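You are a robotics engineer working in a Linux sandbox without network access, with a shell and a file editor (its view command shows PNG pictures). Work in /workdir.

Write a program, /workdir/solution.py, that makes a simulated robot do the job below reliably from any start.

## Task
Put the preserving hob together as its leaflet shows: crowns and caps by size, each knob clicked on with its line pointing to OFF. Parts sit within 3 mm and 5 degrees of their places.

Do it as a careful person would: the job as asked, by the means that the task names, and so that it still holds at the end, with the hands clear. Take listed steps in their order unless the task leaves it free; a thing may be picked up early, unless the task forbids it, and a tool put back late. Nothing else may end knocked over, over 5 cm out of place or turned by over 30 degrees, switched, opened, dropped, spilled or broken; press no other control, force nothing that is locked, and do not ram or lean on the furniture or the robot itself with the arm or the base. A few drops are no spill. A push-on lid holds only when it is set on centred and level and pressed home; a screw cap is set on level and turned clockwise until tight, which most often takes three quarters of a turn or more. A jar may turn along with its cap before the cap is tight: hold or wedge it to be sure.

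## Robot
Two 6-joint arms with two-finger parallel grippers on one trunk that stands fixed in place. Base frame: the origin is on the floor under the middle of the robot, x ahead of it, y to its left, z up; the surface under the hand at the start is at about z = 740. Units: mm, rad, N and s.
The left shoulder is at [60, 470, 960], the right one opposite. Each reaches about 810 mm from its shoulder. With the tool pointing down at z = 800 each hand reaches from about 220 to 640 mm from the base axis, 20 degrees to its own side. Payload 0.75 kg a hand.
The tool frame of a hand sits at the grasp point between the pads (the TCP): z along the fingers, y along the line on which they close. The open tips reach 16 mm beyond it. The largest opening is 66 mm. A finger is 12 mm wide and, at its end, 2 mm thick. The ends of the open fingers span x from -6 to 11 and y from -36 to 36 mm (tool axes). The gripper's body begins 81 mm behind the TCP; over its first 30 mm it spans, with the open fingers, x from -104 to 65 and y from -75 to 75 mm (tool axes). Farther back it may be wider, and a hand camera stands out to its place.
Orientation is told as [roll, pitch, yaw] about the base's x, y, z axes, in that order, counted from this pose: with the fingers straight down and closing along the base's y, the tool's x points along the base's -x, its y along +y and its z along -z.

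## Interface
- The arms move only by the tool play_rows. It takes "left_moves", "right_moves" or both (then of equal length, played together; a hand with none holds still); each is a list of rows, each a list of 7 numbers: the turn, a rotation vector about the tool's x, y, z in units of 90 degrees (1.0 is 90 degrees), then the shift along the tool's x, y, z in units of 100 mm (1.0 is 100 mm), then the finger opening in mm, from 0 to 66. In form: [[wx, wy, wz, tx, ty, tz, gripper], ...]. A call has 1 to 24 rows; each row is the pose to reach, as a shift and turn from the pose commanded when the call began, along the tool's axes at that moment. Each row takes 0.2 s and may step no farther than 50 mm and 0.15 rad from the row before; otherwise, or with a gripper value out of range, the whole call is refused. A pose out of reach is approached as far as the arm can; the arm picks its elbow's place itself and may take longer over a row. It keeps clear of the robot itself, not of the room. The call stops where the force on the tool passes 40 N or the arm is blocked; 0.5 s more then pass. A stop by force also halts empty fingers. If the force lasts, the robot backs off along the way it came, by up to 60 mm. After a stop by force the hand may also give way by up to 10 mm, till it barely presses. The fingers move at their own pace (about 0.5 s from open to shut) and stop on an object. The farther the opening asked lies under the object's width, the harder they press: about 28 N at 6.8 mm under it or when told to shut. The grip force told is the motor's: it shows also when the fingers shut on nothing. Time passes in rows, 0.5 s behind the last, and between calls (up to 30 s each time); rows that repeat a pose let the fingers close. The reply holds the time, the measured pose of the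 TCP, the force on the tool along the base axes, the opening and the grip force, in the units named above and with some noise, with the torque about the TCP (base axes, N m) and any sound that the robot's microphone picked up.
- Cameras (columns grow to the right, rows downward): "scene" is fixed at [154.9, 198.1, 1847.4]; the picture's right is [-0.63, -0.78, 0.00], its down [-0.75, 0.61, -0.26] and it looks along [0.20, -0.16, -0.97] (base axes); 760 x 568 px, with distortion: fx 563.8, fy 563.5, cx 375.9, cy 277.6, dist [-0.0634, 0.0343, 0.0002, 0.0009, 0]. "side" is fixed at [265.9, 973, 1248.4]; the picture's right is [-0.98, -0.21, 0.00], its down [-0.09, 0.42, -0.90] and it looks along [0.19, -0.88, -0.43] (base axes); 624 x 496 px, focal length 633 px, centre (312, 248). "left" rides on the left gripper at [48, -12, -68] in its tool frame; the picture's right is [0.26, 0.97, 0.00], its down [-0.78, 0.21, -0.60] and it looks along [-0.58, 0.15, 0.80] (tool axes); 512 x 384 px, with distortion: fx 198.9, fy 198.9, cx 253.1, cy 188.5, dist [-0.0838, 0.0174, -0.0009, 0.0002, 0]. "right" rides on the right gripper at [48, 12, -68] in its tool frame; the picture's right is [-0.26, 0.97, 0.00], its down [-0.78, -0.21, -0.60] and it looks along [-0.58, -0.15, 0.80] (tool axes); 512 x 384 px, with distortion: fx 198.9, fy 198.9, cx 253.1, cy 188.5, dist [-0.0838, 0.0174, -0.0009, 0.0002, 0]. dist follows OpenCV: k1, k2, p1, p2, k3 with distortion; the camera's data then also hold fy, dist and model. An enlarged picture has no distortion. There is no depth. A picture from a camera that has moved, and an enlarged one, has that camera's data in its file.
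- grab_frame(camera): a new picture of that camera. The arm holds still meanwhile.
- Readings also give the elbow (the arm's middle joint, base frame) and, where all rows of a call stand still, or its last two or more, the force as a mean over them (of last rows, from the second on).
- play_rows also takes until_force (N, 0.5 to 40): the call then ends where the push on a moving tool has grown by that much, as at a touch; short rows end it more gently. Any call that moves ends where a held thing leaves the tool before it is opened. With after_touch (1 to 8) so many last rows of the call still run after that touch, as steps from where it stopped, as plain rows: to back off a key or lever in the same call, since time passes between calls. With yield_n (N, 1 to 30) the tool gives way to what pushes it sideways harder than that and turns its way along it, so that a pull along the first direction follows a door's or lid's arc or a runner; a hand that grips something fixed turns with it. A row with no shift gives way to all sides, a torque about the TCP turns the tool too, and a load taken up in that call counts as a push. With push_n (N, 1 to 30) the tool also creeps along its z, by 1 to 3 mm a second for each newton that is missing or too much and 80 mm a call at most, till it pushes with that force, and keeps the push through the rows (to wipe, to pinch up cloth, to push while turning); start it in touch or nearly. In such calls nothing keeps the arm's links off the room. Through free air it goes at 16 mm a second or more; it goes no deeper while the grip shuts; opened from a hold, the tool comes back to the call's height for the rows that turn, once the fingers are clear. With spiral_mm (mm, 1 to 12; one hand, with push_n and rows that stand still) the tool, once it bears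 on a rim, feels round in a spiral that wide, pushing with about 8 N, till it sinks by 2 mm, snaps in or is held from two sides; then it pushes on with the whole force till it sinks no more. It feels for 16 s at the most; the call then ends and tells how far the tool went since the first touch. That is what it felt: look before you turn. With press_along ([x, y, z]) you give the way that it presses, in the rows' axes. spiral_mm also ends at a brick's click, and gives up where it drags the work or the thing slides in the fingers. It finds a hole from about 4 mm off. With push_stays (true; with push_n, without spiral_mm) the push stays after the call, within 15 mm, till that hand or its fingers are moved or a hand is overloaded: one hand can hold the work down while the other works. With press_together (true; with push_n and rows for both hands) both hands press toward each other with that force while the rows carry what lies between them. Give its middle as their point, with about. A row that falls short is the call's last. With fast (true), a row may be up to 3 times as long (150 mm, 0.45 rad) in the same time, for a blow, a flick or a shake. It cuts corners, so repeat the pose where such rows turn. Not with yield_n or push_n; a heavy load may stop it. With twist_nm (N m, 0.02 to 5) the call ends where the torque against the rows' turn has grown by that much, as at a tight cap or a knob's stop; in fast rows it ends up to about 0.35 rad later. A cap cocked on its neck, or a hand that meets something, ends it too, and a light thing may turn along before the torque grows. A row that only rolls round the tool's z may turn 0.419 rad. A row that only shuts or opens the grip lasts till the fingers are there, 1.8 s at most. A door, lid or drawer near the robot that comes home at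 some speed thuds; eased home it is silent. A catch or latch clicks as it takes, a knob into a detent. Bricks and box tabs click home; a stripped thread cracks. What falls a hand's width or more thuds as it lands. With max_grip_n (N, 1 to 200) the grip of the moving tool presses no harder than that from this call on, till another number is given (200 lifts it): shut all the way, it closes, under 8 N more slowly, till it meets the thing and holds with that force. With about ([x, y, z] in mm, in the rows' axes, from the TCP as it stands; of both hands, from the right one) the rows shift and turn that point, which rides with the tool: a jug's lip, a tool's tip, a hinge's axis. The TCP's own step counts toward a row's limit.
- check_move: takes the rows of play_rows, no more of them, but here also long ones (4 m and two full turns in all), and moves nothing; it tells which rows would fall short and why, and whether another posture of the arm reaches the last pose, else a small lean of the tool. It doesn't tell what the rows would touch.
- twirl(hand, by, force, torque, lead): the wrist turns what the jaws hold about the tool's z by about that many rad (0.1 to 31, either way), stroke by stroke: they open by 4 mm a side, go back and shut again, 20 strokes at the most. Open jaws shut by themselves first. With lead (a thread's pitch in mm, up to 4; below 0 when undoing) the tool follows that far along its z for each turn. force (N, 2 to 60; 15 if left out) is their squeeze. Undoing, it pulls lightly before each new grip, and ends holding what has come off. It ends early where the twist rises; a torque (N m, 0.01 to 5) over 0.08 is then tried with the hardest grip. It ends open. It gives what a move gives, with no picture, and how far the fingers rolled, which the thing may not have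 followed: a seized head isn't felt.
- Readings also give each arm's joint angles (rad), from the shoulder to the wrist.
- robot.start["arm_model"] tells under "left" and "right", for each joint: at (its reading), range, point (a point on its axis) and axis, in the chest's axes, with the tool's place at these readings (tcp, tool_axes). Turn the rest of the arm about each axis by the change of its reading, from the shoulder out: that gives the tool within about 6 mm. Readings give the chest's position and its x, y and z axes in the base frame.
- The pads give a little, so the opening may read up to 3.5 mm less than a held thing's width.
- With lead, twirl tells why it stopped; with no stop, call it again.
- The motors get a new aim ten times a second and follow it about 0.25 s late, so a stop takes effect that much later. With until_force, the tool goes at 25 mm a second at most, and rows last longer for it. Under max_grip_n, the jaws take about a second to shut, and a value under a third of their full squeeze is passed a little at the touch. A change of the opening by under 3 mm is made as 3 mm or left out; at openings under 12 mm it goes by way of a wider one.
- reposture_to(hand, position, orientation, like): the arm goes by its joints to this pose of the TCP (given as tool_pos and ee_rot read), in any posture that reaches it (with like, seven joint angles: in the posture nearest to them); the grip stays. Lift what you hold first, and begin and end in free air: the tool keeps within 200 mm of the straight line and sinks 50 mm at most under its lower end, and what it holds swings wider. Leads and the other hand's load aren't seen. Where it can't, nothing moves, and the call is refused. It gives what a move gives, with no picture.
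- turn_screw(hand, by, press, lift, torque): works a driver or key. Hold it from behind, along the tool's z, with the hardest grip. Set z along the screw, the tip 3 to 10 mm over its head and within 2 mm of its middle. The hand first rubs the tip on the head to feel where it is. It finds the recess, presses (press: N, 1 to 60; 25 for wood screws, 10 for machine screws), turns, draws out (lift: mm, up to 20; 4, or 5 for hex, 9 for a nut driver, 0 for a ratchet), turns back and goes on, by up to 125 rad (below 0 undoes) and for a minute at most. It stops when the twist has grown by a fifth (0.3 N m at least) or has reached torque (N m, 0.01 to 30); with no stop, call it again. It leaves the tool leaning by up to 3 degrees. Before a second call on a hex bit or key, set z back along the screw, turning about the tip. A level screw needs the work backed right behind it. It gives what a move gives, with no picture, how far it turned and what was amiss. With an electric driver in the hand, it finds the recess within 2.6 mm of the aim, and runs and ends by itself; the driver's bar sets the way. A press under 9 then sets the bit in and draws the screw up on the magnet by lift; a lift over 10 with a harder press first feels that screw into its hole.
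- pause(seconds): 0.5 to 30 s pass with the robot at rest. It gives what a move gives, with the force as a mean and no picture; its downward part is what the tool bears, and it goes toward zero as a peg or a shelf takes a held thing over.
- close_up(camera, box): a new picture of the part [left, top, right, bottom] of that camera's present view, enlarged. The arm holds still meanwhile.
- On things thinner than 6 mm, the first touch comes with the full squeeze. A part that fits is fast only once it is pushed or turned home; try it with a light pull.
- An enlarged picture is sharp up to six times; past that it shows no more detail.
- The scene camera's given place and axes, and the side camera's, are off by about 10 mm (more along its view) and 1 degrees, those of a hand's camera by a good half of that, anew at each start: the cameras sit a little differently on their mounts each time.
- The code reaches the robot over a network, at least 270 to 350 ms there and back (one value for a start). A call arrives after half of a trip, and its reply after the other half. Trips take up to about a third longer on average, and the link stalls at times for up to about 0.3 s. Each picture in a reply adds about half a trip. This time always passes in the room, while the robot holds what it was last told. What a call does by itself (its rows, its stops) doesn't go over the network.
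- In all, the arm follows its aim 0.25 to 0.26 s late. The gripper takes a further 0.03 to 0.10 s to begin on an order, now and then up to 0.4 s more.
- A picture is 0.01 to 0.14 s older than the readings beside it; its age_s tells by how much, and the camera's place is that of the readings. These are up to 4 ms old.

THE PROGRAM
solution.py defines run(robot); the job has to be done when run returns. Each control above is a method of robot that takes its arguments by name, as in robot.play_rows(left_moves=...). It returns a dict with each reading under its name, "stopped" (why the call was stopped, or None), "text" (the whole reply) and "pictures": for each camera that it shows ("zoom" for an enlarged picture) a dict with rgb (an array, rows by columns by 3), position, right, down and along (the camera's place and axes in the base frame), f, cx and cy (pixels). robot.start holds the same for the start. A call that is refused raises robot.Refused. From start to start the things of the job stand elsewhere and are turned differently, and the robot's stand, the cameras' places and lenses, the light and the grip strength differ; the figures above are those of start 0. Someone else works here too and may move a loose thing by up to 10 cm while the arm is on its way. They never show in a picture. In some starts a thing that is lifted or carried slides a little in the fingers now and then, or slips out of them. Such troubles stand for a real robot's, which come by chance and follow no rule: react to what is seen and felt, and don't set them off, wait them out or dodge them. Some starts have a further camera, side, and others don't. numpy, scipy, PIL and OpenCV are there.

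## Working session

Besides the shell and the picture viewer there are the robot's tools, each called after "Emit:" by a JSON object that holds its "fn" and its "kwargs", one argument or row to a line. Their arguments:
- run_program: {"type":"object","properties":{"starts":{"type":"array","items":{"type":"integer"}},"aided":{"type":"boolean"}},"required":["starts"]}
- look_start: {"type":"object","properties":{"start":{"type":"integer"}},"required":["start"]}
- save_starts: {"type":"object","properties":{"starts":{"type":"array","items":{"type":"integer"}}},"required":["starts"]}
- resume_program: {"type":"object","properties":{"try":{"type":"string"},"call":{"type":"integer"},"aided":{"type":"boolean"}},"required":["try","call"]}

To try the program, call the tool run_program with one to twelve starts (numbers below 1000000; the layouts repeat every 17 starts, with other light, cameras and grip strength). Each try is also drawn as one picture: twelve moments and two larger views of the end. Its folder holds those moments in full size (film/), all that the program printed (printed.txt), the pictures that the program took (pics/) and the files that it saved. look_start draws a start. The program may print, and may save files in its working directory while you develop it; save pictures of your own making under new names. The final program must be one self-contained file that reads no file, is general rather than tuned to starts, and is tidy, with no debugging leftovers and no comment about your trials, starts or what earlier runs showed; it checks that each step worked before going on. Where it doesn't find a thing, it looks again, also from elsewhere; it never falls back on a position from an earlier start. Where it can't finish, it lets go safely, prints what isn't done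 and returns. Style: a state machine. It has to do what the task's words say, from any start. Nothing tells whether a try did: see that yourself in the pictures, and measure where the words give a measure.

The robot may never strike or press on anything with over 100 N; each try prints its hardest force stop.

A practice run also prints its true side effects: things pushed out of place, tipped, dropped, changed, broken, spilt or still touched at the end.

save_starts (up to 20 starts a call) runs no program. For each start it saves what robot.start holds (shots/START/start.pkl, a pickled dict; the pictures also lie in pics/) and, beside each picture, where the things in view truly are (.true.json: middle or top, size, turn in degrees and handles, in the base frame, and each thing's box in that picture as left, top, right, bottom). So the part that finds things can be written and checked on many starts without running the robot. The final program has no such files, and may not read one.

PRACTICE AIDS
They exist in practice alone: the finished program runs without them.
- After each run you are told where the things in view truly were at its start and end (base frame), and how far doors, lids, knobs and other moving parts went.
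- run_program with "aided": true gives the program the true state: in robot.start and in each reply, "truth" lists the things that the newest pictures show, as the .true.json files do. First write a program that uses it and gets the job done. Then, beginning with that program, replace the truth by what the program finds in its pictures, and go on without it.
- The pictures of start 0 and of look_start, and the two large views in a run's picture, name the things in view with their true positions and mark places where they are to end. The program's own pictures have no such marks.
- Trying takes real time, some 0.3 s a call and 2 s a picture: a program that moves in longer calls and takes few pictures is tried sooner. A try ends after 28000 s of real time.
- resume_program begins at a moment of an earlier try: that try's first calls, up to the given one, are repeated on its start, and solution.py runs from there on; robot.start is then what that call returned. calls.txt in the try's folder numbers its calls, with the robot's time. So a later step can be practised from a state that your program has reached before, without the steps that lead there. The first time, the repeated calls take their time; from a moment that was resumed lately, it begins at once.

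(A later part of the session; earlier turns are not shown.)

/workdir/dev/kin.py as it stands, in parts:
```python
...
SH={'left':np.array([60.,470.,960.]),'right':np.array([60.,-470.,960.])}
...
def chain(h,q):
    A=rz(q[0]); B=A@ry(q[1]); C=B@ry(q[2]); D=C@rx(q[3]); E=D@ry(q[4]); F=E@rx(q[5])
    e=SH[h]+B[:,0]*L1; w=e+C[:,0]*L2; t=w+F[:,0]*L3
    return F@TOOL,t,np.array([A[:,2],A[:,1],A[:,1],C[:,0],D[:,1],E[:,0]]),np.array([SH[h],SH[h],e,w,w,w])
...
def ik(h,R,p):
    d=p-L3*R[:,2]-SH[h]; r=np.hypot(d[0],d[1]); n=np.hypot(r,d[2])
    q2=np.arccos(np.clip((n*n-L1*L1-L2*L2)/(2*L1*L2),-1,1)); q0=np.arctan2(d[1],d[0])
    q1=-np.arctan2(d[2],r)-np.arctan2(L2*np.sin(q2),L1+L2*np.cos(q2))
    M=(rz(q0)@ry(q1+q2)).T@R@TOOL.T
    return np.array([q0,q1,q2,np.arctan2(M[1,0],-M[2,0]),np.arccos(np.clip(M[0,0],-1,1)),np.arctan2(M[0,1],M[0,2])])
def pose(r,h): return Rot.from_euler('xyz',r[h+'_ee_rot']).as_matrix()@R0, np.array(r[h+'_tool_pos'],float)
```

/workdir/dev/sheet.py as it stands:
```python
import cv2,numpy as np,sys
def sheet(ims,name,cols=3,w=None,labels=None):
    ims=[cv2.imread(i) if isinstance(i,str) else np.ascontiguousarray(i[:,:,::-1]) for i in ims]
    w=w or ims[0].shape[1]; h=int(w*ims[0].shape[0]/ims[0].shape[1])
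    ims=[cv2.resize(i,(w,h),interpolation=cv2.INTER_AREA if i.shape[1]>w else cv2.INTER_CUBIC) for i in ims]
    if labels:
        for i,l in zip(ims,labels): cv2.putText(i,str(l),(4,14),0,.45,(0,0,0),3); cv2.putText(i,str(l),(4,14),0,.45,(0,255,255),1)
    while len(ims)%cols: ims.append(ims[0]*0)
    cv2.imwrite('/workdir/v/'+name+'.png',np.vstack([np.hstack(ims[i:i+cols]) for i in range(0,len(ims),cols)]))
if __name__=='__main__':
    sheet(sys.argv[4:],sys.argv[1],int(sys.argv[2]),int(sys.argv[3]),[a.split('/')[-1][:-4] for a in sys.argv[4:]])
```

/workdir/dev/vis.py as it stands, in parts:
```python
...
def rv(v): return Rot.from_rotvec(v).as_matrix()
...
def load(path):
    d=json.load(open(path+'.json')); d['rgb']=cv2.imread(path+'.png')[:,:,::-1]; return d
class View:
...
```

```bash
cd /workdir; cat dev/cal2.py dev/geo1.py dev/e2.py dev/e3.py; cat shots/0/pics/000_scene.true.json | head -80
```

```text
from vis import *
from kin import *
import pickle
np.set_printoptions(suppress=True,linewidth=200,precision=2)
out=pickle.load(open('cal.pkl','rb'))
def grav(h,q):
    R,t,ax,pt=chain(h,q)
    m=[(0.8,(pt[1]+pt[2])/2,2),(0.6,(pt[2]+pt[3])/2,3),(0.8,t+R@np.array([-15,0,-120]),6)]
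    return np.array([sum(ax[j]@np.cross(c-pt[j],[0,0,-9.81e-3*w]) for w,c,n in m if j<n) for j in range(6)])
def fit(run,h,use,show=False):
    st,_=None,None
    D=out[run,h]
    Ms=[(d['tool'][0].T@d['cam'][0],d['tool'][0].T@(d['cam'][1]-d['tool'][1])) for d in D]
    MR=Rot.from_matrix([m[0] for m in Ms]).mean().as_matrix(); Mp=np.array([48,-12 if h=='left' else 12,-68.])
    Q=[];
    for d in D:
        R=d['cam'][0]@MR.T; Q.append(ik(h,R,d['cam'][1]-R@Mp))
    Q=np.array(Q); dirs=np.sign(np.diff(Q,axis=0,prepend=Q[:1]))
    ok=[i for i,d in enumerate(D) if d['n']>120 and d['sd'][3:].max()<.6 and i>0]
    sig=np.r_[[.03]*6,[.02]*3,[5]*3,[.02*('g' in use)+1e-9]*6,[.01*('b' in use)+1e-9]*6,[.01*('B' in use)+1e-9]*3,[5*('B' in use)+1e-9]*3,[.02*('s' in use)+1e-9]*6,[2*('l' in use)+1e-9]*2]
    def res(y,pri=True):
        x=y*sig; r=[]
        for i in ok:
            q=Q[i]+x[:6]+x[12:18]*grav(h,Q[i])+x[18:24]*dirs[i]+x[30:36]*(Q[i]-Q.mean(0))
            R,t,ax,pt=chain(h,q); t=t+(pt[2]-pt[1])/L1*x[36]+(pt[3]-pt[2])/L2*x[37]
            R=rv(x[24:27])@R; t=SH[h]+rv(x[24:27])@(t-SH[h])+x[27:30]
            Rc=R@rv(x[6:9])@MR; pc=t+R@(Mp+x[9:12])
            T=D[i]['true']; dR=T[0]@Rc.T; dp=T[1]+dR@(t-pc)-t
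            A=rz(q[0]).T
            r+=list(A@np.degrees(lg(dR))/.2)+list(A@dp/.6)
        return np.r_[r,y] if pri else np.array(r).reshape(-1,6)*([.2]*3+[.6]*3)
    s=least_squares(res,np.zeros(len(sig))); E=res(s.x,False); x=s.x*sig
    print(run,h,use,len(ok),'rms',E.std(0),'| off',np.degrees(x[:6]),'mount',np.degrees(x[6:9]),x[9:12])
    if show:
        print('     grav',np.degrees(x[12:18]),'back',np.degrees(x[18:24]),'base',np.degrees(x[24:27]),x[27:30],'scale',x[30:36]*100,x[36:])
    return E,Q[ok],dirs[ok]
if __name__=='__main__':
  for run,h in out:
    fit(run,h,''); fit(run,h,'g');fit(run,h,'gb'); E,Q,d=fit(run,h,'gbBsl',True)
  print(np.c_[E,Q,d])
from vis import *
import pickle, hobfit0
from sheet import sheet
np.set_printoptions(suppress=True,linewidth=200,precision=2)
def getviews(run):
    st,log=pickle.load(open(f'../runs/{run}/log.pkl','rb'))
    out={'scene':[],'side':[],'left':[],'right':[]}
    for n,k,r,c in log:
        if n=='play_rows': last=r
        if n in('grab_frame','close_up'): out[k['camera']].append((View(list(r['pictures'].values())[0]),last,n))
    return st,out
G=dict(zt=782,ph=47,pt=5,px=30,pi=125,hl=195,zb=748,dc=0,dcz=0)
names=list(G)
def model(g,c,cam):
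    P,T,K=[],[],[]
    for k in (-1,0,1):
        p,t=square((c[0]+g['px'],c[1]+g['pi']*k),g['ph'],g['ph'],g['zt']+g['pt'],14,14); P.append(p);T.append(t);K+=[0]*len(p)
    for z in (g['zt'],g['zb']):
        p,t=square(c,100,g['hl'],z,24,48); P.append(p);T.append(t);K+=[1 if z>760 else 2]*len(p)
    return np.vstack(P),np.vstack(T),np.array(K)
def measure(v,c,pose,g,reach):
    P,T,K=model(g,c,pose[1]); facing=((pose[1]-P)*np.cross(T,[0,0,1])).sum(1)>0
    uv=v.px(P,pose); d=v.px(P+T*.5,pose)-uv; d/=np.linalg.norm(d,axis=1)[:,None]+1e-9; n=np.c_[-d[:,1],d[:,0]]
    ok=(uv[:,0]>5)&(uv[:,0]<v.w-5)&(uv[:,1]>5)&(uv[:,1]<v.h-5)&((P-pose[1])@pose[0][:,2]>20)&((K==0)|((K==2)==facing))
    idx=np.where(ok)[0];K,uv,n=K[ok],uv[ok],n[ok]
    s,pr=profiles(v,uv,n,reach)
    red=(pr[...,0]-pr[...,1])/(pr[...,0]+pr[...,1]+20); lum=pr.max(-1); sg=np.where(K==0,1,-1)[:,None]
    stepv=(red[:,6:]-red[:,:-6])*sg*(np.minimum(lum[:,6:],lum[:,:-6])>35)
    lin=np.where((K==0)[:,None],-pr[...,1]+.2*pr[...,0],pr[...,1]-pr[...,0]); gr=(lin[:,4:-2]-lin[:,2:-4])
    sc=gr*(stepv>.08)*np.exp(-.5*(s[3:-3]/(reach+1))**2); j=sc.argmax(1); i=np.arange(len(j)); good=(sc[i,j]>10)&(j>0)&(j<sc.shape[1]-1)
    j=np.clip(j,1,sc.shape[1]-2); a,b,cc=gr[i,j-1],gr[i,j],gr[i,j+1]; off=s[3:-3][j]+np.clip(.5*(a-cc)/(a-2*b+cc-1e-6),-1,1)
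    return idx[good],n[good],(uv+n*off[:,None])[good],facing[idx[good]]
if __name__=='__main__':
    groups=[]
    for run in ['005_start4','005_start12','005_start6','005_start9']:
        st,V=getviews(run); c=np.array([t['centre'] for t in st['truth'] if t['name']=='preserving hob'][0])[:2]+[0,10]
        for cam in ('scene','side'):
            if not V[cam]: continue
            v=V[cam][0][0]; pose=hobfit0.fit(v,c,(v.R,v.p),(20,12,8,4,3))[0]
            v=V[cam][1][0]; pose=hobfit0.fit(v,c,pose,(8,4,3))[0]
            groups.append([cam,run,c,[x[0] for x in V[cam][1:5]],pose])
        for h in ('left','right'):
            for i,(v,last,n) in enumerate(V[h]):
                if n=='close_up': continue
                pose,a,*_=hobfit0.fit(v,c,(v.R,v.p),pivot=np.array(last[h+'_tool_pos']))
                vs=[v]+([V[h][i+1][0]] if i+1<len(V[h]) and V[h][i+1][2]=='close_up' else [])
                if a>150: groups.append([h,run,c,vs,pose])
    print(len(groups))
    g=dict(G)
    for it in range(5):
        A=np.zeros((len(names),)*2); b=np.zeros(len(names)); stats={}
        for gr in groups:
            cam,run,c,vs,pose=gr
            M=[measure(v,c,pose,g,4 if it<2 else 3) for v in vs]
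            def f(x,y):
                gg={k:g[k]+y[i] for i,k in enumerate(names)}; P=model(gg,c,None)[0]; ps=(rv(x[:3])@pose[0],pose[1]+x[3:])
                return np.concatenate([((v.px(P[i],ps)+(gg['dc'] if v.dist.any() else gg['dcz'])-q)*n).sum(1) for v,(i,n,q,_) in zip(vs,M)])
            x=np.zeros(6); y=np.zeros(len(names))
            for k in range(3):
                e=f(x,y); J=np.stack([(f(x+np.eye(6)[k]*1e-5,y)-e)/1e-5 for k in range(6)],1); w=1/(1+(e/.7)**2)
                x=x-np.linalg.solve(J.T@(J*w[:,None]),J.T@(w*e))
            e=f(x,y); Jy=np.stack([(f(x,np.eye(len(names))[k]*1e-3)-e)/1e-3 for k in range(len(names))],1)
            Jy=Jy-J@np.linalg.solve(J.T@(J*w[:,None]),J.T@(Jy*w[:,None]))
            A+=Jy.T@(Jy*w[:,None]); b+=Jy.T@(w*e); gr[4]=(rv(x[:3])@pose[0],pose[1]+x[3:])
            K=model(g,c,None)[2]; kk=np.concatenate([K[m[0]]*2+m[3] for m in M])
            for k in set(kk): stats.setdefault((cam,k),[]).extend(e[kk==k])
        A[names.index('zb'),names.index('zb')]+=1e7; A[-1,-1]+=1e7
        y=-np.linalg.solve(A,b); g={k:g[k]+y[i] for i,k in enumerate(names)}
        print({k:round(float(x),2) for k,x in g.items()})
    for k in sorted(stats): print(k,len(stats[k]),np.percentile(stats[k],[16,50,84]))
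    pickle.dump([(a,b,c,e) for a,b,c,d,e in groups if a in('scene','side')],open('fixedcams.pkl','wb'))
    for a,b,c,d,e in groups:
        if a in('scene','side'): print(a,b,np.degrees(lg(e[0]@d[0].R.T)),e[1]-d[0].p)
def proj(c,P):
    d=np.array(P)-c['position']
    return np.array([c['cx']+c['f']*(d@c['right'])/(d@c['along']), c['cy']+c['f']*(d@c['down'])/(d@c['along'])])
def run(robot):
    g=Rig(robot)
    T=robot.start['truth']
    for h in SH: park(g,h)
    hob=np.array([t['centre'] for t in T if t['name']=='preserving hob'][0])+[0,10,0]
    for cam in ('scene','side'):
        if cam not in robot.start['pictures']: continue
        c=g.call('grab_frame',camera=cam)['pictures'][cam]; H,W=c['rgb'].shape[:2]
        def zoom(P,k):
            u=proj(c,P); w,h=W/k/2,H/k/2; u=np.clip(u,[w,h],[W-w,H-h])
            g.call('close_up',camera=cam,box=[int(u[0]-w),int(u[1]-h),int(u[0]+w),int(u[1]+h)])
        zoom(hob,2.5)
        for k in (-1,0,1): zoom(hob+[-10,135*k,0],4)
        for t in T:
            if t['name']!='preserving hob': zoom(t['centre'],6)
    rng=np.random.default_rng(int(hob[1]+500))
    for h in SH:
        sg=np.sign(SH[h][1])
        for i in range(22):
            while True:
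                p=np.array([hob[0]+rng.uniform(-160,40),sg*rng.uniform(0,330),rng.uniform(880,940)])
                yaw=np.arctan2(hob[1]+sg*40-p[1],hob[0]+30-p[0])+rng.uniform(-.4,.4); t=np.radians(rng.uniform(0,30))
                w=p-200*ori(yaw,t)[:,2]
                if np.linalg.norm(w-SH[h])<585 and abs(yaw-azim(h,p))<2 and np.linalg.norm(p[:2]-hob[:2])>60: break
            if i==0: g.go(h,ori(yaw,t),[p[0],p[1],950])
            g.go(h,ori(yaw,t),p,hold=1)
            g.call('grab_frame',camera=h)
            if i%4==0: g.call('close_up',camera=h,box=[128,20,384,212])
        g.go(h,g.cmd[h][0],[p[0]-40,p[1],960])
        park(g,h)
    g.save()
def proj(c,P):
    d=np.array(P)-c['position']
    return np.array([c['cx']+c['f']*(d@c['right'])/(d@c['along']), c['cy']+c['f']*(d@c['down'])/(d@c['along'])])
def eul(R): return [float(x) for x in Rot.from_matrix(R@R0).as_euler('xyz')]
def run(robot):
    np.set_printoptions(suppress=True,linewidth=200,precision=1)
    g=Rig(robot)
    def zoom(cam,P,k):
        c=robot.start['pictures'][cam]; H,W=c['rgb'].shape[:2]
        u=proj(c,P); w,h=W/k/2,H/k/2; u=np.clip(u,[w,h],[W-w,H-h])
        g.call('close_up',camera=cam,box=[int(u[0]-w),int(u[1]-h),int(u[0]+w),int(u[1]+h)])
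    for h in SH: park(g,h)
    g.call('grab_frame',camera='side')
    for h in SH:
        sg=np.sign(SH[h][1])
        p=np.array([400,sg*250,900.])
        for yaw in (0,90,180,-90) if h=='left' else (0,):
            R=ori(np.radians(yaw)-sg*.05,0)
            if yaw==180: R=ori(azim(h,p)+2.9,0)
            g.go(h,R,p+[0,0,60]); g.go(h,R,p,hold=2)
            if h=='left':
                zoom('side',p+[0,0,50],2.2); zoom('side',p+[0,0,10],6)
        R=ori(azim(h,p)-sg*1.,0); g.go(h,R,p)
        for w in (66,50,35,20,7,0,66):
            g.grip[h]=w; g.play(h,[g.cmd[h]]*4); g.call('close_up',camera=h,box=[128,80,384,272]); 
            if w in (66,20): g.call('grab_frame',camera=h)
            print(h,w,g.last[h+'_grip_width'],g.last[h+'_grip_force'])
        park(g,h)
    h='left'
    p=np.array([520,130,880.]); R=ori(azim(h,p),np.radians(15))
    g.go(h,R,p+[-20,10,60])
    r=g.call('reposture_to',hand=h,position=[float(x) for x in p],orientation=eul(R)); print(r['text']); print(g.err(h)); g.cmd[h]=(R,p); print(g.err(h))
    print(robot.check_move(left_moves=[[0,0,0,0,0,0,66],[0,0,0,-3,0,0,66]])['text'])
    q0=ik(h,R,p)
    for j in range(6):
        out=[]
        for d in [4,8,12,16,20,24,32,28,24,20,16,12,8,4,0,-4,-8,-12,-24,-32,0]:
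            q=q0.copy(); q[j]+=d/1000
            g.play(h,[fk(h,q)]); out.append((d,(ik(h,*g.pose(h))-q0)*1000))
        print('joint',j); print(np.array([np.r_[a,b] for a,b in out]).T)
    for i in range(3):
        g.call('pause',seconds=2); print((ik(h,*g.pose(h))-q0)*1000)
    g.save()
{"time_s": 0.0, "things": [{"name": "mixer tube", "centre": [354.0, 94.0, 761.0], "size": [21.0, 21.0, 43.0], "yaw": -93.0, "tilt": 0, "foot_top_z": [740.0, 783.0], "box": [352, 290, 363, 305]}, {"name": "large burner crown", "centre": [607.0, -226.0, 752.0], "size": [58.0, 58.0, 25.0], "yaw": -26.0, "tilt": 0, "foot_top_z": [740.0, 765.0], "box": [390, 102, 418, 131]}, {"name": "large burner cap", "centre": [375.0, -239.0, 748.0], "size": [60.0, 60.0, 16.0], "yaw": -92.0, "tilt": 0, "foot_top_z": [740.0, 755.0], "box": [465, 180, 494, 207]}, {"name": "pan support", "centre": [539.0, 342.0, 766.0], "size": [110.0, 110.0, 52.0], "yaw": -94.0, "tilt": 0, "foot_top_z": [740.0, 792.0], "box": [163, 267, 240, 343]}, {"name": "mixer tube", "centre": [347.0, 160.0, 761.0], "size": [21.0, 21.0, 43.0], "yaw": -84.0, "tilt": 0, "foot_top_z": [740.0, 783.0], "box": [327, 315, 339, 328]}, {"name": "small burner crown", "centre": [556.0, -306.0, 752.0], "size": [42.0, 42.0, 25.0], "yaw": -87.0, "tilt": 0, "foot_top_z": [740.0, 765.0], "box": [438, 101, 459, 123]}, {"name": "small burner cap", "centre": [334.0, -342.0, 748.0], "size": [44.0, 44.0, 16.0], "yaw": 78.0, "tilt": 0, "foot_top_z": [740.0, 755.0], "box": [519, 169, 541, 190]}, {"name": "pan support", "centre": [379.0, 415.0, 766.0], "size": [110.0, 110.0, 52.0], "yaw": -4.0, "tilt": 0, "foot_top_z": [740.0, 792.0], "box": [177, 352, 251, 433]}, {"name": "mixer tube", "centre": [345.0, -28.0, 761.0], "size": [21.0, 21.0, 43.0], "yaw": -121.0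, "tilt": 0, "foot_top_z": [740.0, 783.0], "box": [405, 256, 416, 272]}, {"name": "medium burner crown", "centre": [490.0, -204.0, 752.0], "size": [50.0, 50.0, 25.0], "yaw": -66.0, "tilt": 0, "foot_top_z": [740.0, 765.0], "box": [419, 148, 444, 174]}, {"name": "medium burner cap", "centre": [425.0, -341.0, 748.0], "size": [52.0, 52.0, 16.0], "yaw": -59.0, "tilt": 0, "foot_top_z": [740.0, 755.0], "box": [490, 141, 513, 160]}, {"name": "pan support", "centre": [634.0, 488.0, 766.0], "size": [110.0, 110.0, 52.0], "yaw": 180.0, "tilt": 0, "foot_top_z": [740.0, 792.0], "box": [76, 273, 154, 351]}, {"name": "hob knob", "centre": [301.0, 47.0, 753.0], "size": [36.0, 36.0, 27.0], "yaw": 97.0, "tilt": 0, "foot_top_z": [740.0, 767.0], "box": [384, 296, 403, 316]}, {"name": "hob knob", "centre": [342.0, -110.0, 753.0], "size": [36.0, 36.0, 27.0], "yaw": -32.0, "tilt": 0, "foot_top_z": [740.0, 767.0], "box": [433, 234, 451, 252]}, {"name": "hob knob", "centre": [277.0, -225.0, 753.0], "size": [36.0, 36.0, 27.0], "yaw": 122.0, "tilt": 0, "foot_top_z": [740.0, 767.0], "box": [496, 224, 516, 243]}, {"name": "preserving hob", "centre": [503.0, 50.0, 773.0], "size": [410.0, 200.0, 67.0], "yaw": -90.0, "tilt": 0, "foot_top_z": [740.0, 807.0], "box": [215, 136, 434, 316]}]}
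```

View /workdir/start0/pics/000_scene.png

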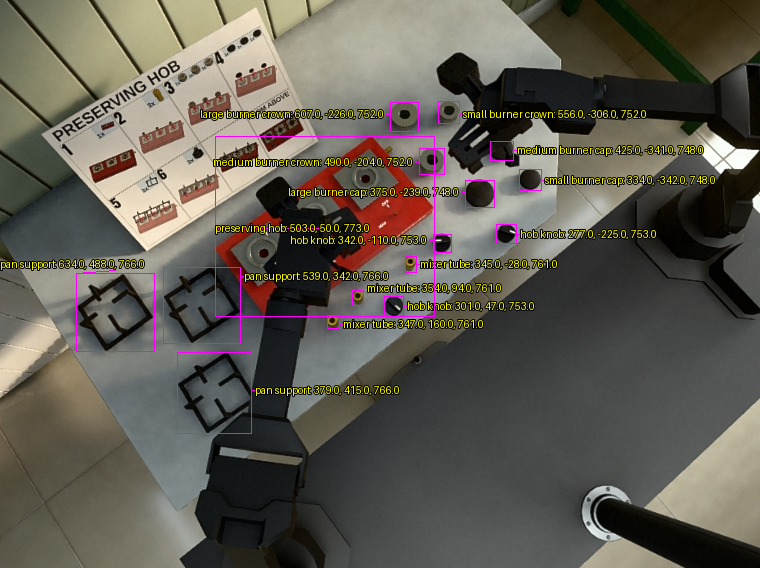

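View /workdir/v/parts.png

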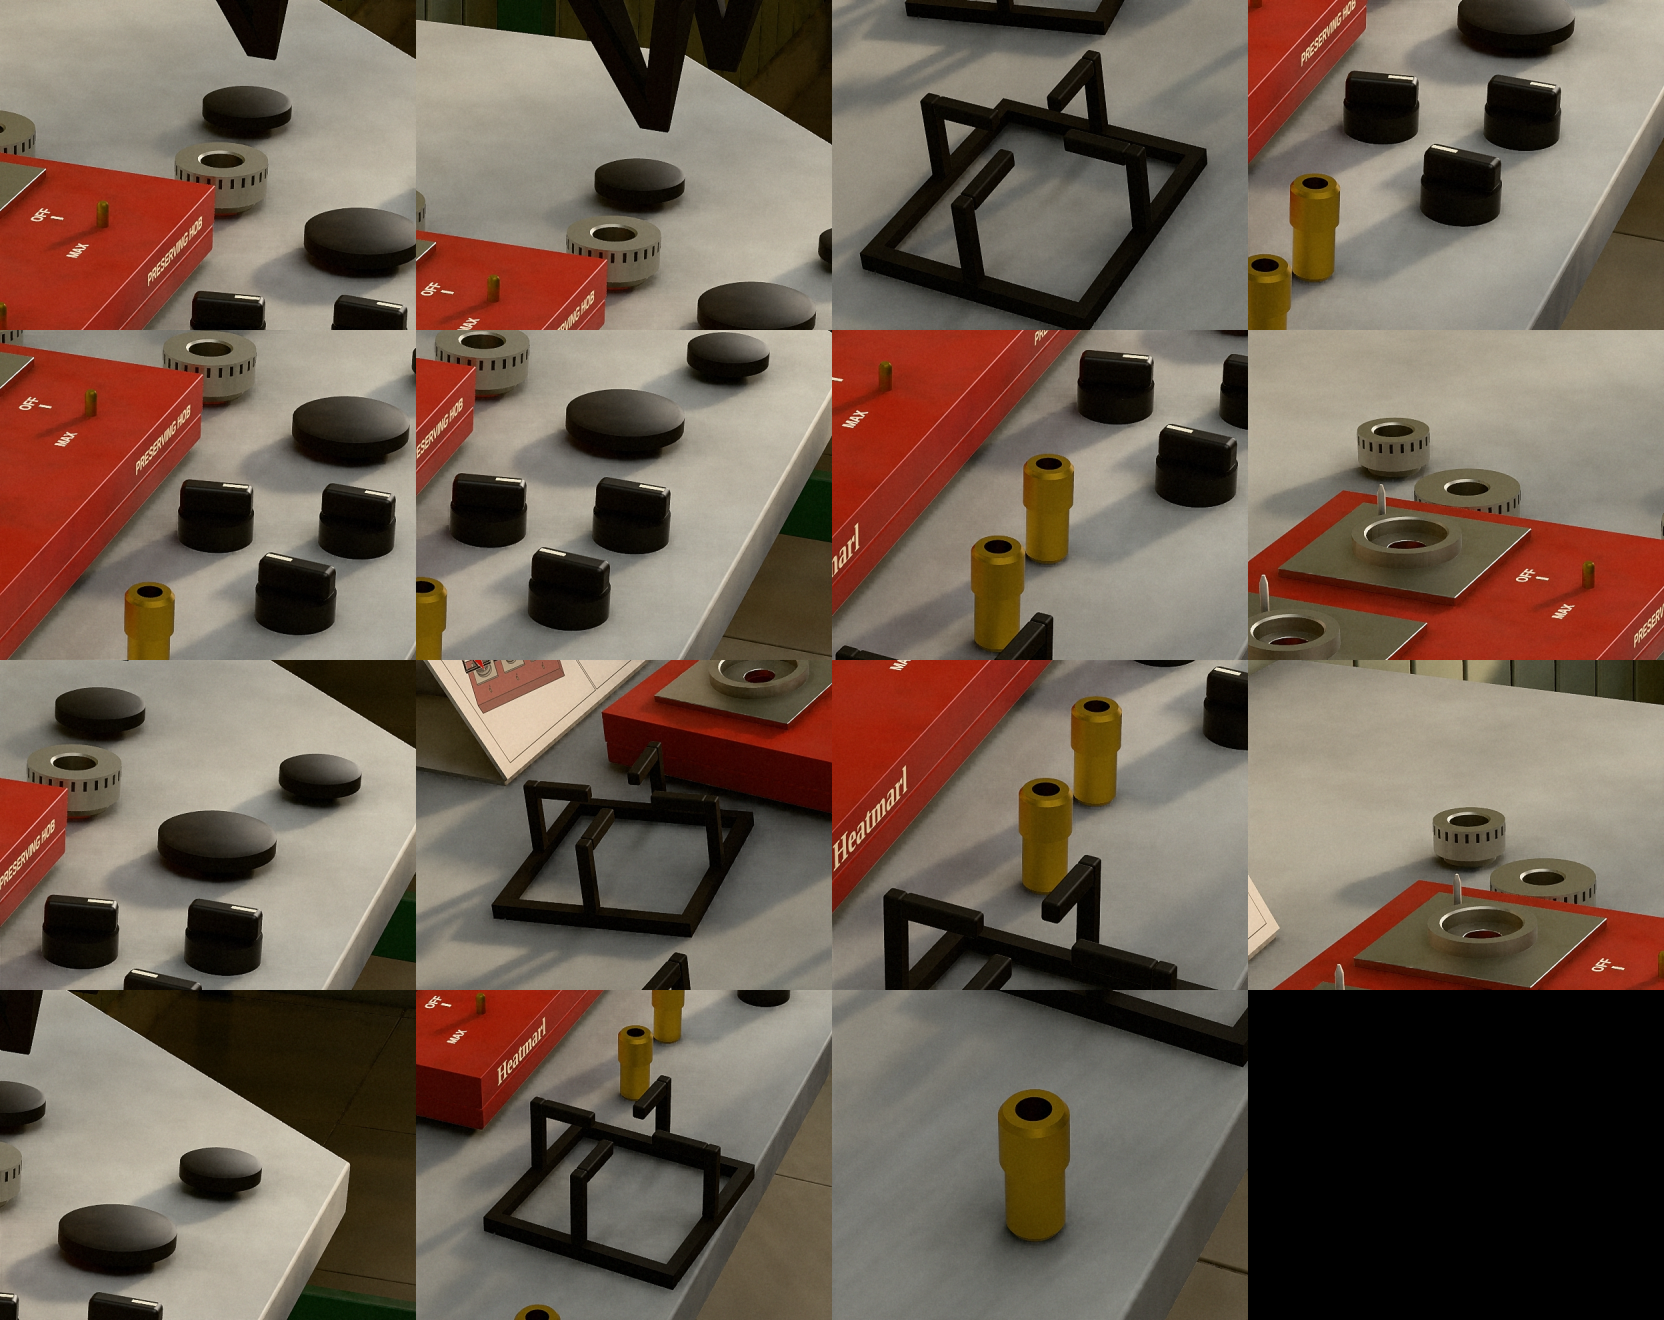

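View /workdir/start0/pics/000_left.png

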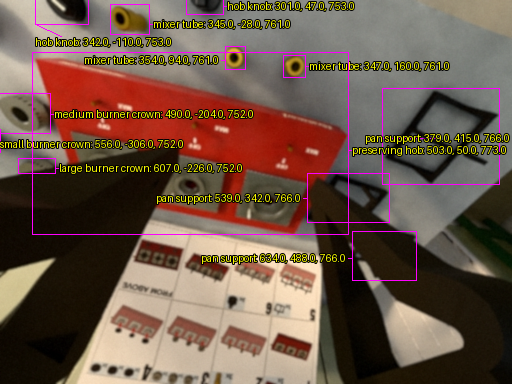

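```bash
cd /workdir/dev; cat > fing0.py <<'E'
from vis import *
import pickle
from sheet import sheet
st,log=pickle.load(open('../runs/006_start6/log.pkl','rb'))
ims=[]
for n,k,r,c in log:
    if n in('close_up','grab_frame') and k['camera'] in('left','right'):
        p=list(r['pictures'].values())[0]; ims.append(np.clip(255*(p['rgb']/255.)**.6,0,255).astype(np.uint8))
print(len(ims))
sheet([ims[i] for i in (0,1,2,3,4,6,7,10,11)],'a',3,512)
E
python3 fing0.py
```

```text
20
```

View /workdir/v/a.png

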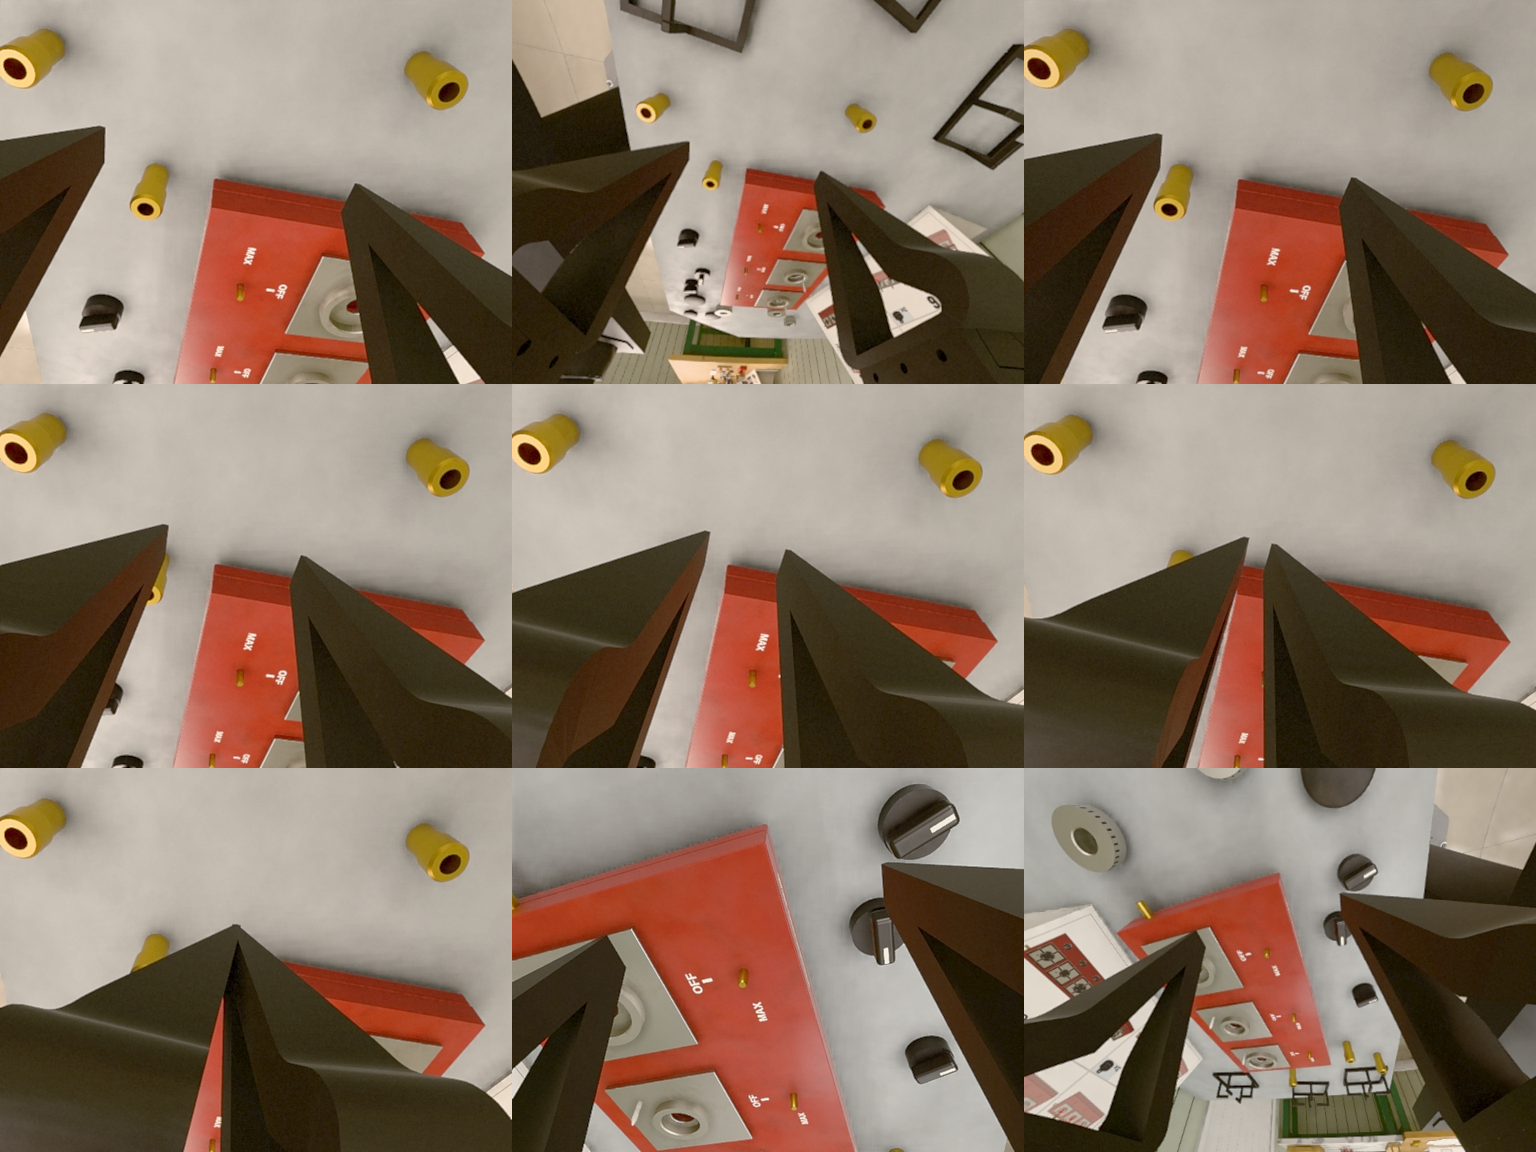

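```bash
cd /workdir; tail -n 62 runs/006_start6/printed.txt | cut -c1-190; cd dev; cat > fr.py <<'E'
from kin import *
import pickle
np.set_printoptions(suppress=True,linewidth=200,precision=1)
def grav(h,q):
    R,t,ax,pt=chain(h,q)
    m=[(0.8,(pt[1]+pt[2])/2,2),(0.6,(pt[2]+pt[3])/2,3),(0.8,t+R@np.array([-15,0,-120]),6)]
    return np.array([sum(ax[j]@np.cross(c-pt[j],[0,0,-9.81e-3*w]) for w,c,n in m if j<n) for j in range(6)])
for run in ['004_start13','005_start4','005_start12','005_start6','005_start9']:
    st,log=pickle.load(open(f'../runs/{run}/log.pkl','rb'))
    for h in SH:
        D=[];prev=None
        for n,k,r,c in log:
            if n=='play_rows' and h+'_moves' in k:
                q=ik(h,*c[h]); m=ik(h,*pose(r,h))
                if prev is not None: D.append((q,m-q,q-prev,grav(h,q)))
                prev=q
        Q,E,d,G=[np.array(x) for x in zip(*D)]
        out=[]
        for j in range(6):
            ok=abs(d[:,j])>.06; A=np.c_[np.ones(len(Q)),-np.sign(d[:,j]),G[:,j]][ok]
            x=np.linalg.lstsq(A,E[ok,j]*1000,rcond=None)[0]; out.append(f'{x[0]:5.1f} {x[1]:4.1f} {x[2]:4.1f} ({np.std(A@x-E[ok,j]*1000):3.1f})')
        print(run[4:],h[0],' | '.join(out))
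E
python3 fr.py
```

```text
right_wrist_force: [0.1, 4.0, 0.0]
right_torque: [0.08, -0.04, 0.05]
right_grip_width: 65.8
right_grip_force: 0.1
right_joint angles: [1.663, -0.257, 0.0, 2.065, -0.023, 1.346, 0.024]
right_elbow: [62.1, -487.9, 1265.1]
chest position: [-0.1, -0.1, 959.9]
chest axes: [[1.0, 0.0, 0.0], [0.0, 1.0, 0.0], [0.0, 0.0, 1.0]]
(array([ 11.7,  -9. , -70.6]), array([ 0.7,  1.4, -0.1]))
(array([ -8.3,   1. , -10.6]), array([ 0.7,  1.4, -0.1]))
left hand would fall short: row 2 (row 2: the arm is stretched; short by 225.0 mm and 0.0 rad; no clear posture reaches the last pose from here)
joint 0
[[  4.    8.   12.   16.   20.   24.   32.   28.   24.   20.   16.   12.    8.    4.    0.   -4.   -8.  -12.  -24.  -32.    0. ]
 [ -3.    1.4   3.7   9.9  15.   16.   27.9  27.8  27.8  25.9  20.3  18.7  14.5  10.1   7.3   3.1  -4.9  -5.3 -18.8 -29.1  -5.8]
 [  5.9  10.2   9.   10.2   9.3   9.5  13.3  12.7  12.5  12.3  12.5  13.8  14.6  13.   13.3  13.1  14.1  14.1  13.9  13.8  13.6]
 [ 24.5  13.5  15.8  12.5  14.9  15.   12.3  13.4  13.7  13.7  13.7  11.1   9.6  12.5  11.9  13.   10.6  11.6  11.6   5.3   8.7]
 [ -2.8  -0.5   2.3  -0.7  -2.2   2.2  -0.7  -0.1   2.3   0.4   0.6  -0.7  -1.8  -2.   -2.3  -1.9   2.7   0.5   1.    4.9   2.4]
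 [ -7.6   8.1  -1.9   2.1  -1.3   1.3   4.2   1.7  -0.4  -0.2  -0.4   4.9   5.6   2.3   2.6   3.7   4.1   4.1   6.3   4.7   0.5]
 [ -0.9   2.1  -1.    2.7   0.7  -0.6   2.7   0.4  -0.9  -1.8  -2.5  -1.5  -1.   -0.3   1.   -0.4  -2.8  -2.    0.1  -3.2  -1.6]]
joint 1
[[  4.    8.   12.   16.   20.   24.   32.   28.   24.   20.   16.   12.    8.    4.    0.   -4.   -8.  -12.  -24.  -32.    0. ]
 [ -4.8  -4.6  -4.6  -4.5  -4.8  -4.6  -3.8  -4.1  -4.1  -3.7  -3.6  -3.4  -3.1  -3.3  -3.4  -3.4  -2.5  -2.4  -2.5  -2.5  -2.2]
 [ 13.5  18.6  19.1  20.1  27.8  34.4  39.8  46.5  46.6  46.8  46.   45.5  45.3  42.9  42.   39.2  37.2  28.9  15.6   3.6   4.7]
 [  9.9   7.8   8.6  11.5  10.5  10.9   8.7   7.1   7.2   2.9   4.3   4.4   4.1   4.2   4.8   4.5   1.9  -0.    1.9   5.6   5.8]
 [  2.7   2.4   2.4   2.3   2.7   2.6   2.4  -1.9  -1.9  -2.5  -2.6  -2.6  -2.7  -2.1  -2.1  -2.1  -2.8   4.6  -1.2  -1.2  -1.3]
 [ -4.6  -0.6  -3.9  -5.7  -5.5   2.5  -0.7   0.2  -0.   12.1   7.6   7.9   8.4   3.7   7.    7.2  14.6  10.9   5.3   1.7   3.3]
 [ -2.7  -1.4  -1.4  -1.2  -2.7  -2.4  -1.6  -0.6  -0.6   2.1   2.2   2.4   2.7   0.3   0.2   0.2   3.3  -2.3  -3.3  -3.2  -2.9]]
joint 2
[[  4.    8.   12.   16.   20.   24.   32.   28.   24.   20.   16.   12.    8.    4.    0.   -4.   -8.  -12.  -24.  -32.    0. ]
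 [ -2.1  -2.5  -1.9  -2.2  -1.5  -1.3  -2.   -1.3  -1.6  -1.9  -2.   -1.7  -1.3  -1.   -2.1  -1.3  -1.   -1.3  -1.2  -1.3  -1.2]
 [  8.1   9.8  10.   10.5  11.4  11.6  12.2  12.8  16.   17.3  16.5  17.4  17.   17.4  17.2  18.4  17.4  18.5  18.7  19.1  18.1]
 [  9.3  10.6  17.6  19.3  26.4  29.8  34.5  37.   30.4  27.5  27.8  16.7  15.1  10.4  11.2   8.3   4.9   3.5 -11.5 -17.6   1.6]
 [ -1.3  -1.2  -1.4  -1.3  -4.2  -4.2   2.7   0.2   0.3  -1.5  -1.5  -1.5  -3.7  -1.7  -1.4  -3.9  -4.   -1.6  -1.6  -1.5   2.5]
 [  1.4   0.3  -1.8   0.1  -0.9  -2.6   0.1  -1.    7.4   6.    4.5  11.7   6.7   9.    1.4   5.1  -3.5   0.7   5.6   4.3  -0.8]
 [ -2.8  -3.3  -2.6  -2.9   0.3   0.5  -2.9  -0.9  -1.2  -2.6  -2.7  -2.4  -1.8  -1.6  -2.8  -0.7  -0.3  -1.9  -1.8  -2.   -2. ]]
joint 3
[[  4.    8.   12.   16.   20.   24.   32.   28.   24.   20.   16.   12.    8.    4.    0.   -4.   -8.  -12.  -24.  -32.    0. ]
 [ -1.8  -2.1  -1.6  -1.4  -0.9  -0.8  -0.8  -0.9  -1.   -1.2  -1.2  -0.7  -0.6  -0.5  -0.9  -0.8  -0.8  -1.4  -1.1  -0.9  -0.5]
 [ 18.   19.1  18.4  18.4  17.   16.9  17.5  18.1  18.1  18.3  18.8  18.8  19.   18.4  19.4  19.4  18.9  19.5  18.8  19.4  19.2]
 [  4.5   2.9   7.4   8.   11.   11.    9.5   8.4   8.6   8.2   7.3   7.3   7.3   8.1   6.8   6.4   7.3   6.1   6.6   5.1   5.8]
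 [  3.9   5.1  13.   13.   22.   19.6  29.1  30.9  21.8  21.8  21.8  13.4  13.4   5.3   5.4  -2.9  -2.9  -9.6 -18.2 -31.6  -7.4]
 [ -1.7   0.8  -3.   -3.7  -4.2  -2.2   2.7   3.1   1.    1.2   1.6   1.7   0.4  -1.7   3.6   6.    5.5   7.1   6.3   7.1   0.9]
 [ -3.3  -4.2  -3.   -2.9  -2.3  -0.8  -1.8  -0.9  -1.2  -1.3  -1.4  -0.4  -0.3  -0.9  -1.2  -0.8  -0.7  -2.7  -0.9  -0.6   0.9]]
joint 4
[[  4.    8.   12.   16.   20.   24.   32.   28.   24.   20.   16.   12.    8.    4.    0.   -4.   -8.  -12.  -24.  -32.    0. ]
 [ -0.8  -0.6  -0.4  -0.5  -0.6  -0.5  -0.1  -0.1  -0.2  -0.4  -0.4  -0.3  -0.2  -0.4  -0.7  -0.6  -0.5  -0.2  -0.2  -0.6  -0.7]
 [ 19.9  18.6  18.4  18.9  18.6  18.8  19.4  18.5  18.9  19.1  19.1  19.   19.3  19.4  19.5  18.9  17.8  18.6  18.3  19.8  20.1]
 [  7.1  10.5  14.8  12.8  11.2  10.5   9.5  10.6   8.1   7.9   7.9   8.5   7.9   7.    8.8  14.4  16.3  11.5  12.5   9.1   8.5]
 [ -4.1  -4.1  -4.2  -4.8  -1.8  -1.8  -4.2  -4.2  -4.2  -3.   -3.   -1.9  -1.9  -3.9  -3.6  -3.6  -3.6  -3.7  -1.9  -1.7   2.4]
 [  7.8   3.6   3.6  10.   24.   24.5  26.9  32.7  34.8  18.7  18.7  16.3  16.6  12.3  -3.5  -7.5  -8.3 -18.4 -21.  -29.1  -0.9]
 [ -0.1   0.    0.3  -1.5  -1.2  -1.    0.6   0.5   0.4  -0.3  -0.3  -0.8  -0.7  -0.8  -2.2  -2.1  -2.   -1.6  -0.6  -1.1  -1.4]]
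joint 5
[[  4.    8.   12.   16.   20.   24.   32.   28.   24.   20.   16.   12.    8.    4.    0.   -4.   -8.  -12.  -24.  -32.    0. ]
 [ -0.   -0.6  -0.6  -0.6  -0.5  -0.5  -0.1  -0.2  -0.2  -0.6  -0.8  -0.7  -0.7  -0.7  -0.6  -0.2  -0.9  -0.9  -1.   -0.3  -0.5]
 [ 19.8  20.2  20.4  20.4  20.3  20.2  20.1  19.8  19.8  18.7  18.9  18.9  18.7  19.5  19.5  19.   19.6  19.6  19.6  19.   19.7]
 [  9.1   8.    8.1   8.1   8.2   8.1   8.8   9.4   9.4   8.7   8.3   7.9   8.1   6.3   7.4   8.5   7.6   7.6  10.1  14.2  12.6]
 [ -0.1   1.5   1.5   1.5   1.2   1.2  -0.    0.    0.    0.3   0.3  -0.4   0.4   0.5   0.   -2.4  -0.9  -0.9  -0.8  -2.1  -0.8]
 [ -1.1  -0.5  -0.7  -0.7  -0.8  -0.5  -4.1  -4.4  -4.4   5.4   5.6   0.    3.    6.   -4.1  -1.7   4.7   4.7  -4.9  -7.5  -4.5]
 [  0.5   2.    2.    2.   15.9  15.9  20.8  20.7  20.7  20.2  20.   18.5  15.1  15.2  -0.1   1.6  -4.8  -4.8 -17.5 -28.8  -9.3]]
[-0.2 19.8 11.8 -2.3 -1.7 -7.2]
[-0.1 19.9 11.1 -2.4 -1.2 -7.1]
[-0.3 18.5 13.7 -1.7 -4.4 -5.7]
start13 l -24.3 175.7  0.0 (409.6) | 1356.5 67.5 -193.3 (325.1) | -9278.9 265.0 2785.7 (556.4) |  -2.6  4.1 -19.5 (0.0) | -64.1 213.0 1067.5 (356.4) | -1808.9 288.4 -0.0 (1970.5)
start13 r   1.0  1.4  0.0 (5.1) | -13.3 10.8  2.6 (4.2) |  52.4  6.0 -16.1 (4.0) |   4.1  1.9 12.6 (0.0) |  -1.0  0.2 12.0 (4.5) |  -0.5  8.3  0.0 (7.8)
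start4 l  -0.3  1.4  0.0 (2.3) | -15.5 11.5  3.1 (5.9) |  21.0  4.8 -6.0 (8.4) |  -5.9 -3.6  6.3 (6.6) |  -1.5  0.4 10.6 (6.2) |   2.4  4.8  0.0 (5.4)
start4 r   0.2  1.4  0.0 (3.0) | -13.9 10.4  3.1 (6.0) |   6.1  5.1 -2.1 (7.1) |   1.6 -0.7 -17.1 (4.6) |   3.5 -0.5 -3.9 (5.5) |  -0.6  4.4 -0.0 (4.6)
start12 l   1.4  1.8  0.0 (3.1) |  -2.3  6.5  1.1 (5.4) | -33.1  1.6 10.7 (7.6) |  -9.6  0.4 -18.3 (4.1) |   2.2  0.1 -7.4 (4.6) |   5.5  5.0  0.0 (5.1)
start12 r  -0.9  1.9  0.0 (3.5) |  -3.9  9.7  1.2 (6.9) |  13.7  7.4 -3.3 (6.7) |   6.8  0.6 -33.4 (4.2) |  -2.1  0.9 13.7 (4.2) |  -4.1  4.7 -0.0 (6.8)
start6 l   0.2  1.0  0.0 (4.3) |  -1.6  9.8  0.8 (6.7) | -74.9  3.9 24.5 (7.2) |  -3.6  4.2 -52.4 (6.3) |  -2.6  0.6  9.8 (6.1) |   4.8  1.4 -0.0 (8.1)
start6 r   1.5  2.9  0.0 (3.9) |  -2.7  9.6  1.1 (7.2) | -58.0  6.5 19.5 (6.7) |  -6.8  0.7 -21.7 (4.8) |   3.9  2.5 -30.0 (5.5) |   2.7  4.3 -0.0 (6.9)
start9 l  -0.2  2.1  0.0 (2.5) | -15.0 11.3  3.2 (4.3) |  41.1  5.2 -13.1 (6.6) |  -0.7 -1.9 -0.2 (5.9) |   0.5 -0.3  5.7 (5.3) |  -0.2  5.5  0.0 (3.9)
start9 r  -0.4  1.7  0.0 (2.2) | -18.8 11.3  3.3 (5.8) |  56.7  9.3 -15.8 (6.9) |   7.8  0.1 -24.5 (5.9) |   1.6 -1.1 -10.7 (5.8) |  -4.0  5.4 -0.0 (5.0)
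```

```bash
cd /workdir/dev; cat > fing1.py <<'E'
from vis import *
from kin import pose
import pickle
np.set_printoptions(suppress=True,linewidth=200,precision=2)
st,log=pickle.load(open('../runs/006_start6/log.pkl','rb'))
for h in ('left','right'):
    R,p=pose(st,h); v=View(st['pictures'][h]); print(R.T@v.R, R.T@(v.p-p))
print({k:(v if k!='rgb' else 0) for k,v in st['pictures']['left'].items()})
print([ (j['range']) for j in st['arm_model']['left']['joints']] if 'joints' in st['arm_model']['left'] else st['arm_model']['left'])
R,p=pose(st,'left'); v=View(st['pictures']['left']); MR=R.T@v.R; Mp=R.T@(v.p-p)
f,c=376.1,np.array([249.9,217.3])
pts={66.1:dict(L=[(199,253),(210,255),(209,323),(141,372),(0,283),(0,708)],R=[(720,369),(711,367),(684,424),(738,488),(1024,556),(741,768)]),
19.9:dict(L=[(387,293),(396,296),(389,357),(353,416),(0,418),(256,768)],R=[(558,333),(549,331),(529,400),(557,452),(945,622),(544,768)])}
def res(x):
    Rm=rv(x[:3])@MR; pm=Mp+x[3:6]; P=x[6:18].reshape(4,3); D=np.c_[x[18:22].reshape(2,2),[-1,-1]]; r=[]
    for w in pts:
        for k,s in (('L',-1),('R',1)):
            pr=lambda X:(lambda Q:Q[:2]/Q[2]*f+c)((np.array([X[0],s*(X[1]+w/2),X[2]])-pm)@Rm)
            uv=(np.array(pts[w][k])+.5)/2
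            for i in range(4): r+=list(pr(P[i])-uv[i])
            for i,j in ((0,0),(1,2)):
                a,b=pr(P[j]),pr(P[j]+D[i]*20); d=(b-a)/np.linalg.norm(b-a); e=uv[4+i]-a; r.append(d[0]*e[1]-d[1]*e[0])
    return np.r_[r,x[:3]/.01,x[3:6]/8,(P[1,1])/.1,(P[1,2]-16)/.1,(P[2,2]-16)/1,(P[1,0]+P[2,0])/.1]
x0=np.r_[np.zeros(6),6,2,16,6,0,16,-6,0,16,0,0,0,.3,.3,0,0]
s=least_squares(res,x0); print(res(s.x)); x=s.x; print(np.degrees(x[:3]),x[3:6]); print(x[6:18].reshape(4,3),x[18:])
E
python3 fing1.py
```

```text
[[ 0.26 -0.78 -0.58]
 [ 0.97  0.2   0.15]
 [-0.   -0.6   0.8 ]] [ 48.08 -12.69 -67.56]
[[-0.26 -0.78 -0.58]
 [ 0.97 -0.21 -0.15]
 [ 0.   -0.6   0.8 ]] [ 47.    11.78 -67.64]
{'position': array([ 301.3,   40.3, 1033.7]), 'right': array([-0.25,  0.97,  0.02]), 'down': array([0.79, 0.19, 0.59]), 'along': array([ 0.57,  0.16, -0.81]), 'f': 198.9, 'cx': 253.1, 'cy': 188.5, 'fy': 198.9, 'dist': array([-0.08,  0.02, -0.  ,  0.  ,  0.  ]), 'model': 'radial', 'age_s': 0.05, 'rgb': 0}
{'at': [0.96429, 0.56601, 0.0, 1.05784, 0.00105, 1.54043, 0.95731], 'range': [[-3.05433, 3.05433], [-1.81514, 1.22173], [0.0, 0.0], [0.03491, 3.10669], [-3.05433, 3.05433], [-1.8326, 2.19911], [-3.05433, 3.05433]], 'point': [[60.0, 470.0, -48.1], [60.0, 470.0, 0.0], [60.0, 470.0, 0.0], [180.3, 296.5, 221.3], [294.2, 132.4, 210.7], [351.1, 50.3, 205.4], [349.6, 52.2, 100.6]], 'axis': [[0.0, 0.0, -1.0], [0.8217, 0.5699, 0.0], [0.0, 0.0, 0.0], [0.8217, 0.5699, 0.0], [-0.5691, 0.8205, 0.0531], [0.8217, 0.57, -0.0011], [0.0139, -0.0181, 0.9997]], 'slides': [False, False, False, False, False, False, False], 'tcp': [348.4, 54.0, 5.7], 'tool_axes': [[-0.9999, 0.0061, 0.0132], [0.0063, 0.9998, 0.018], [-0.0131, 0.0181, -0.9998]]}
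[ 0.22 -0.5   0.1  -0.24 -0.35  0.62  0.21 -0.48 -0.52  1.37  0.02  0.18  0.43  0.29 -0.    0.43 -0.32  0.98 -0.59  1.85 -0.15  0.61  0.75  0.36 -1.53  2.41  0.44 -1.28  0.22 -1.19 -0.01 -0.09 -0.28
 -0.12 -0.6  -4.09  0.24  1.04  0.38 -1.31 -0.69  0.03  0.72  0.17  0.5  -0.43  0.28  0.05 -0.42 -0.  ]
[-0.39  0.02  0.42] [ 1.36  3.99 -3.41]
[[ 4.6   1.42 16.41]
 [ 4.8   0.03 16.  ]
 [-4.8  -0.1  15.58]
 [-1.97  2.1  -1.1 ]] [ 0.19  0.46 -0.34  0.09]
```

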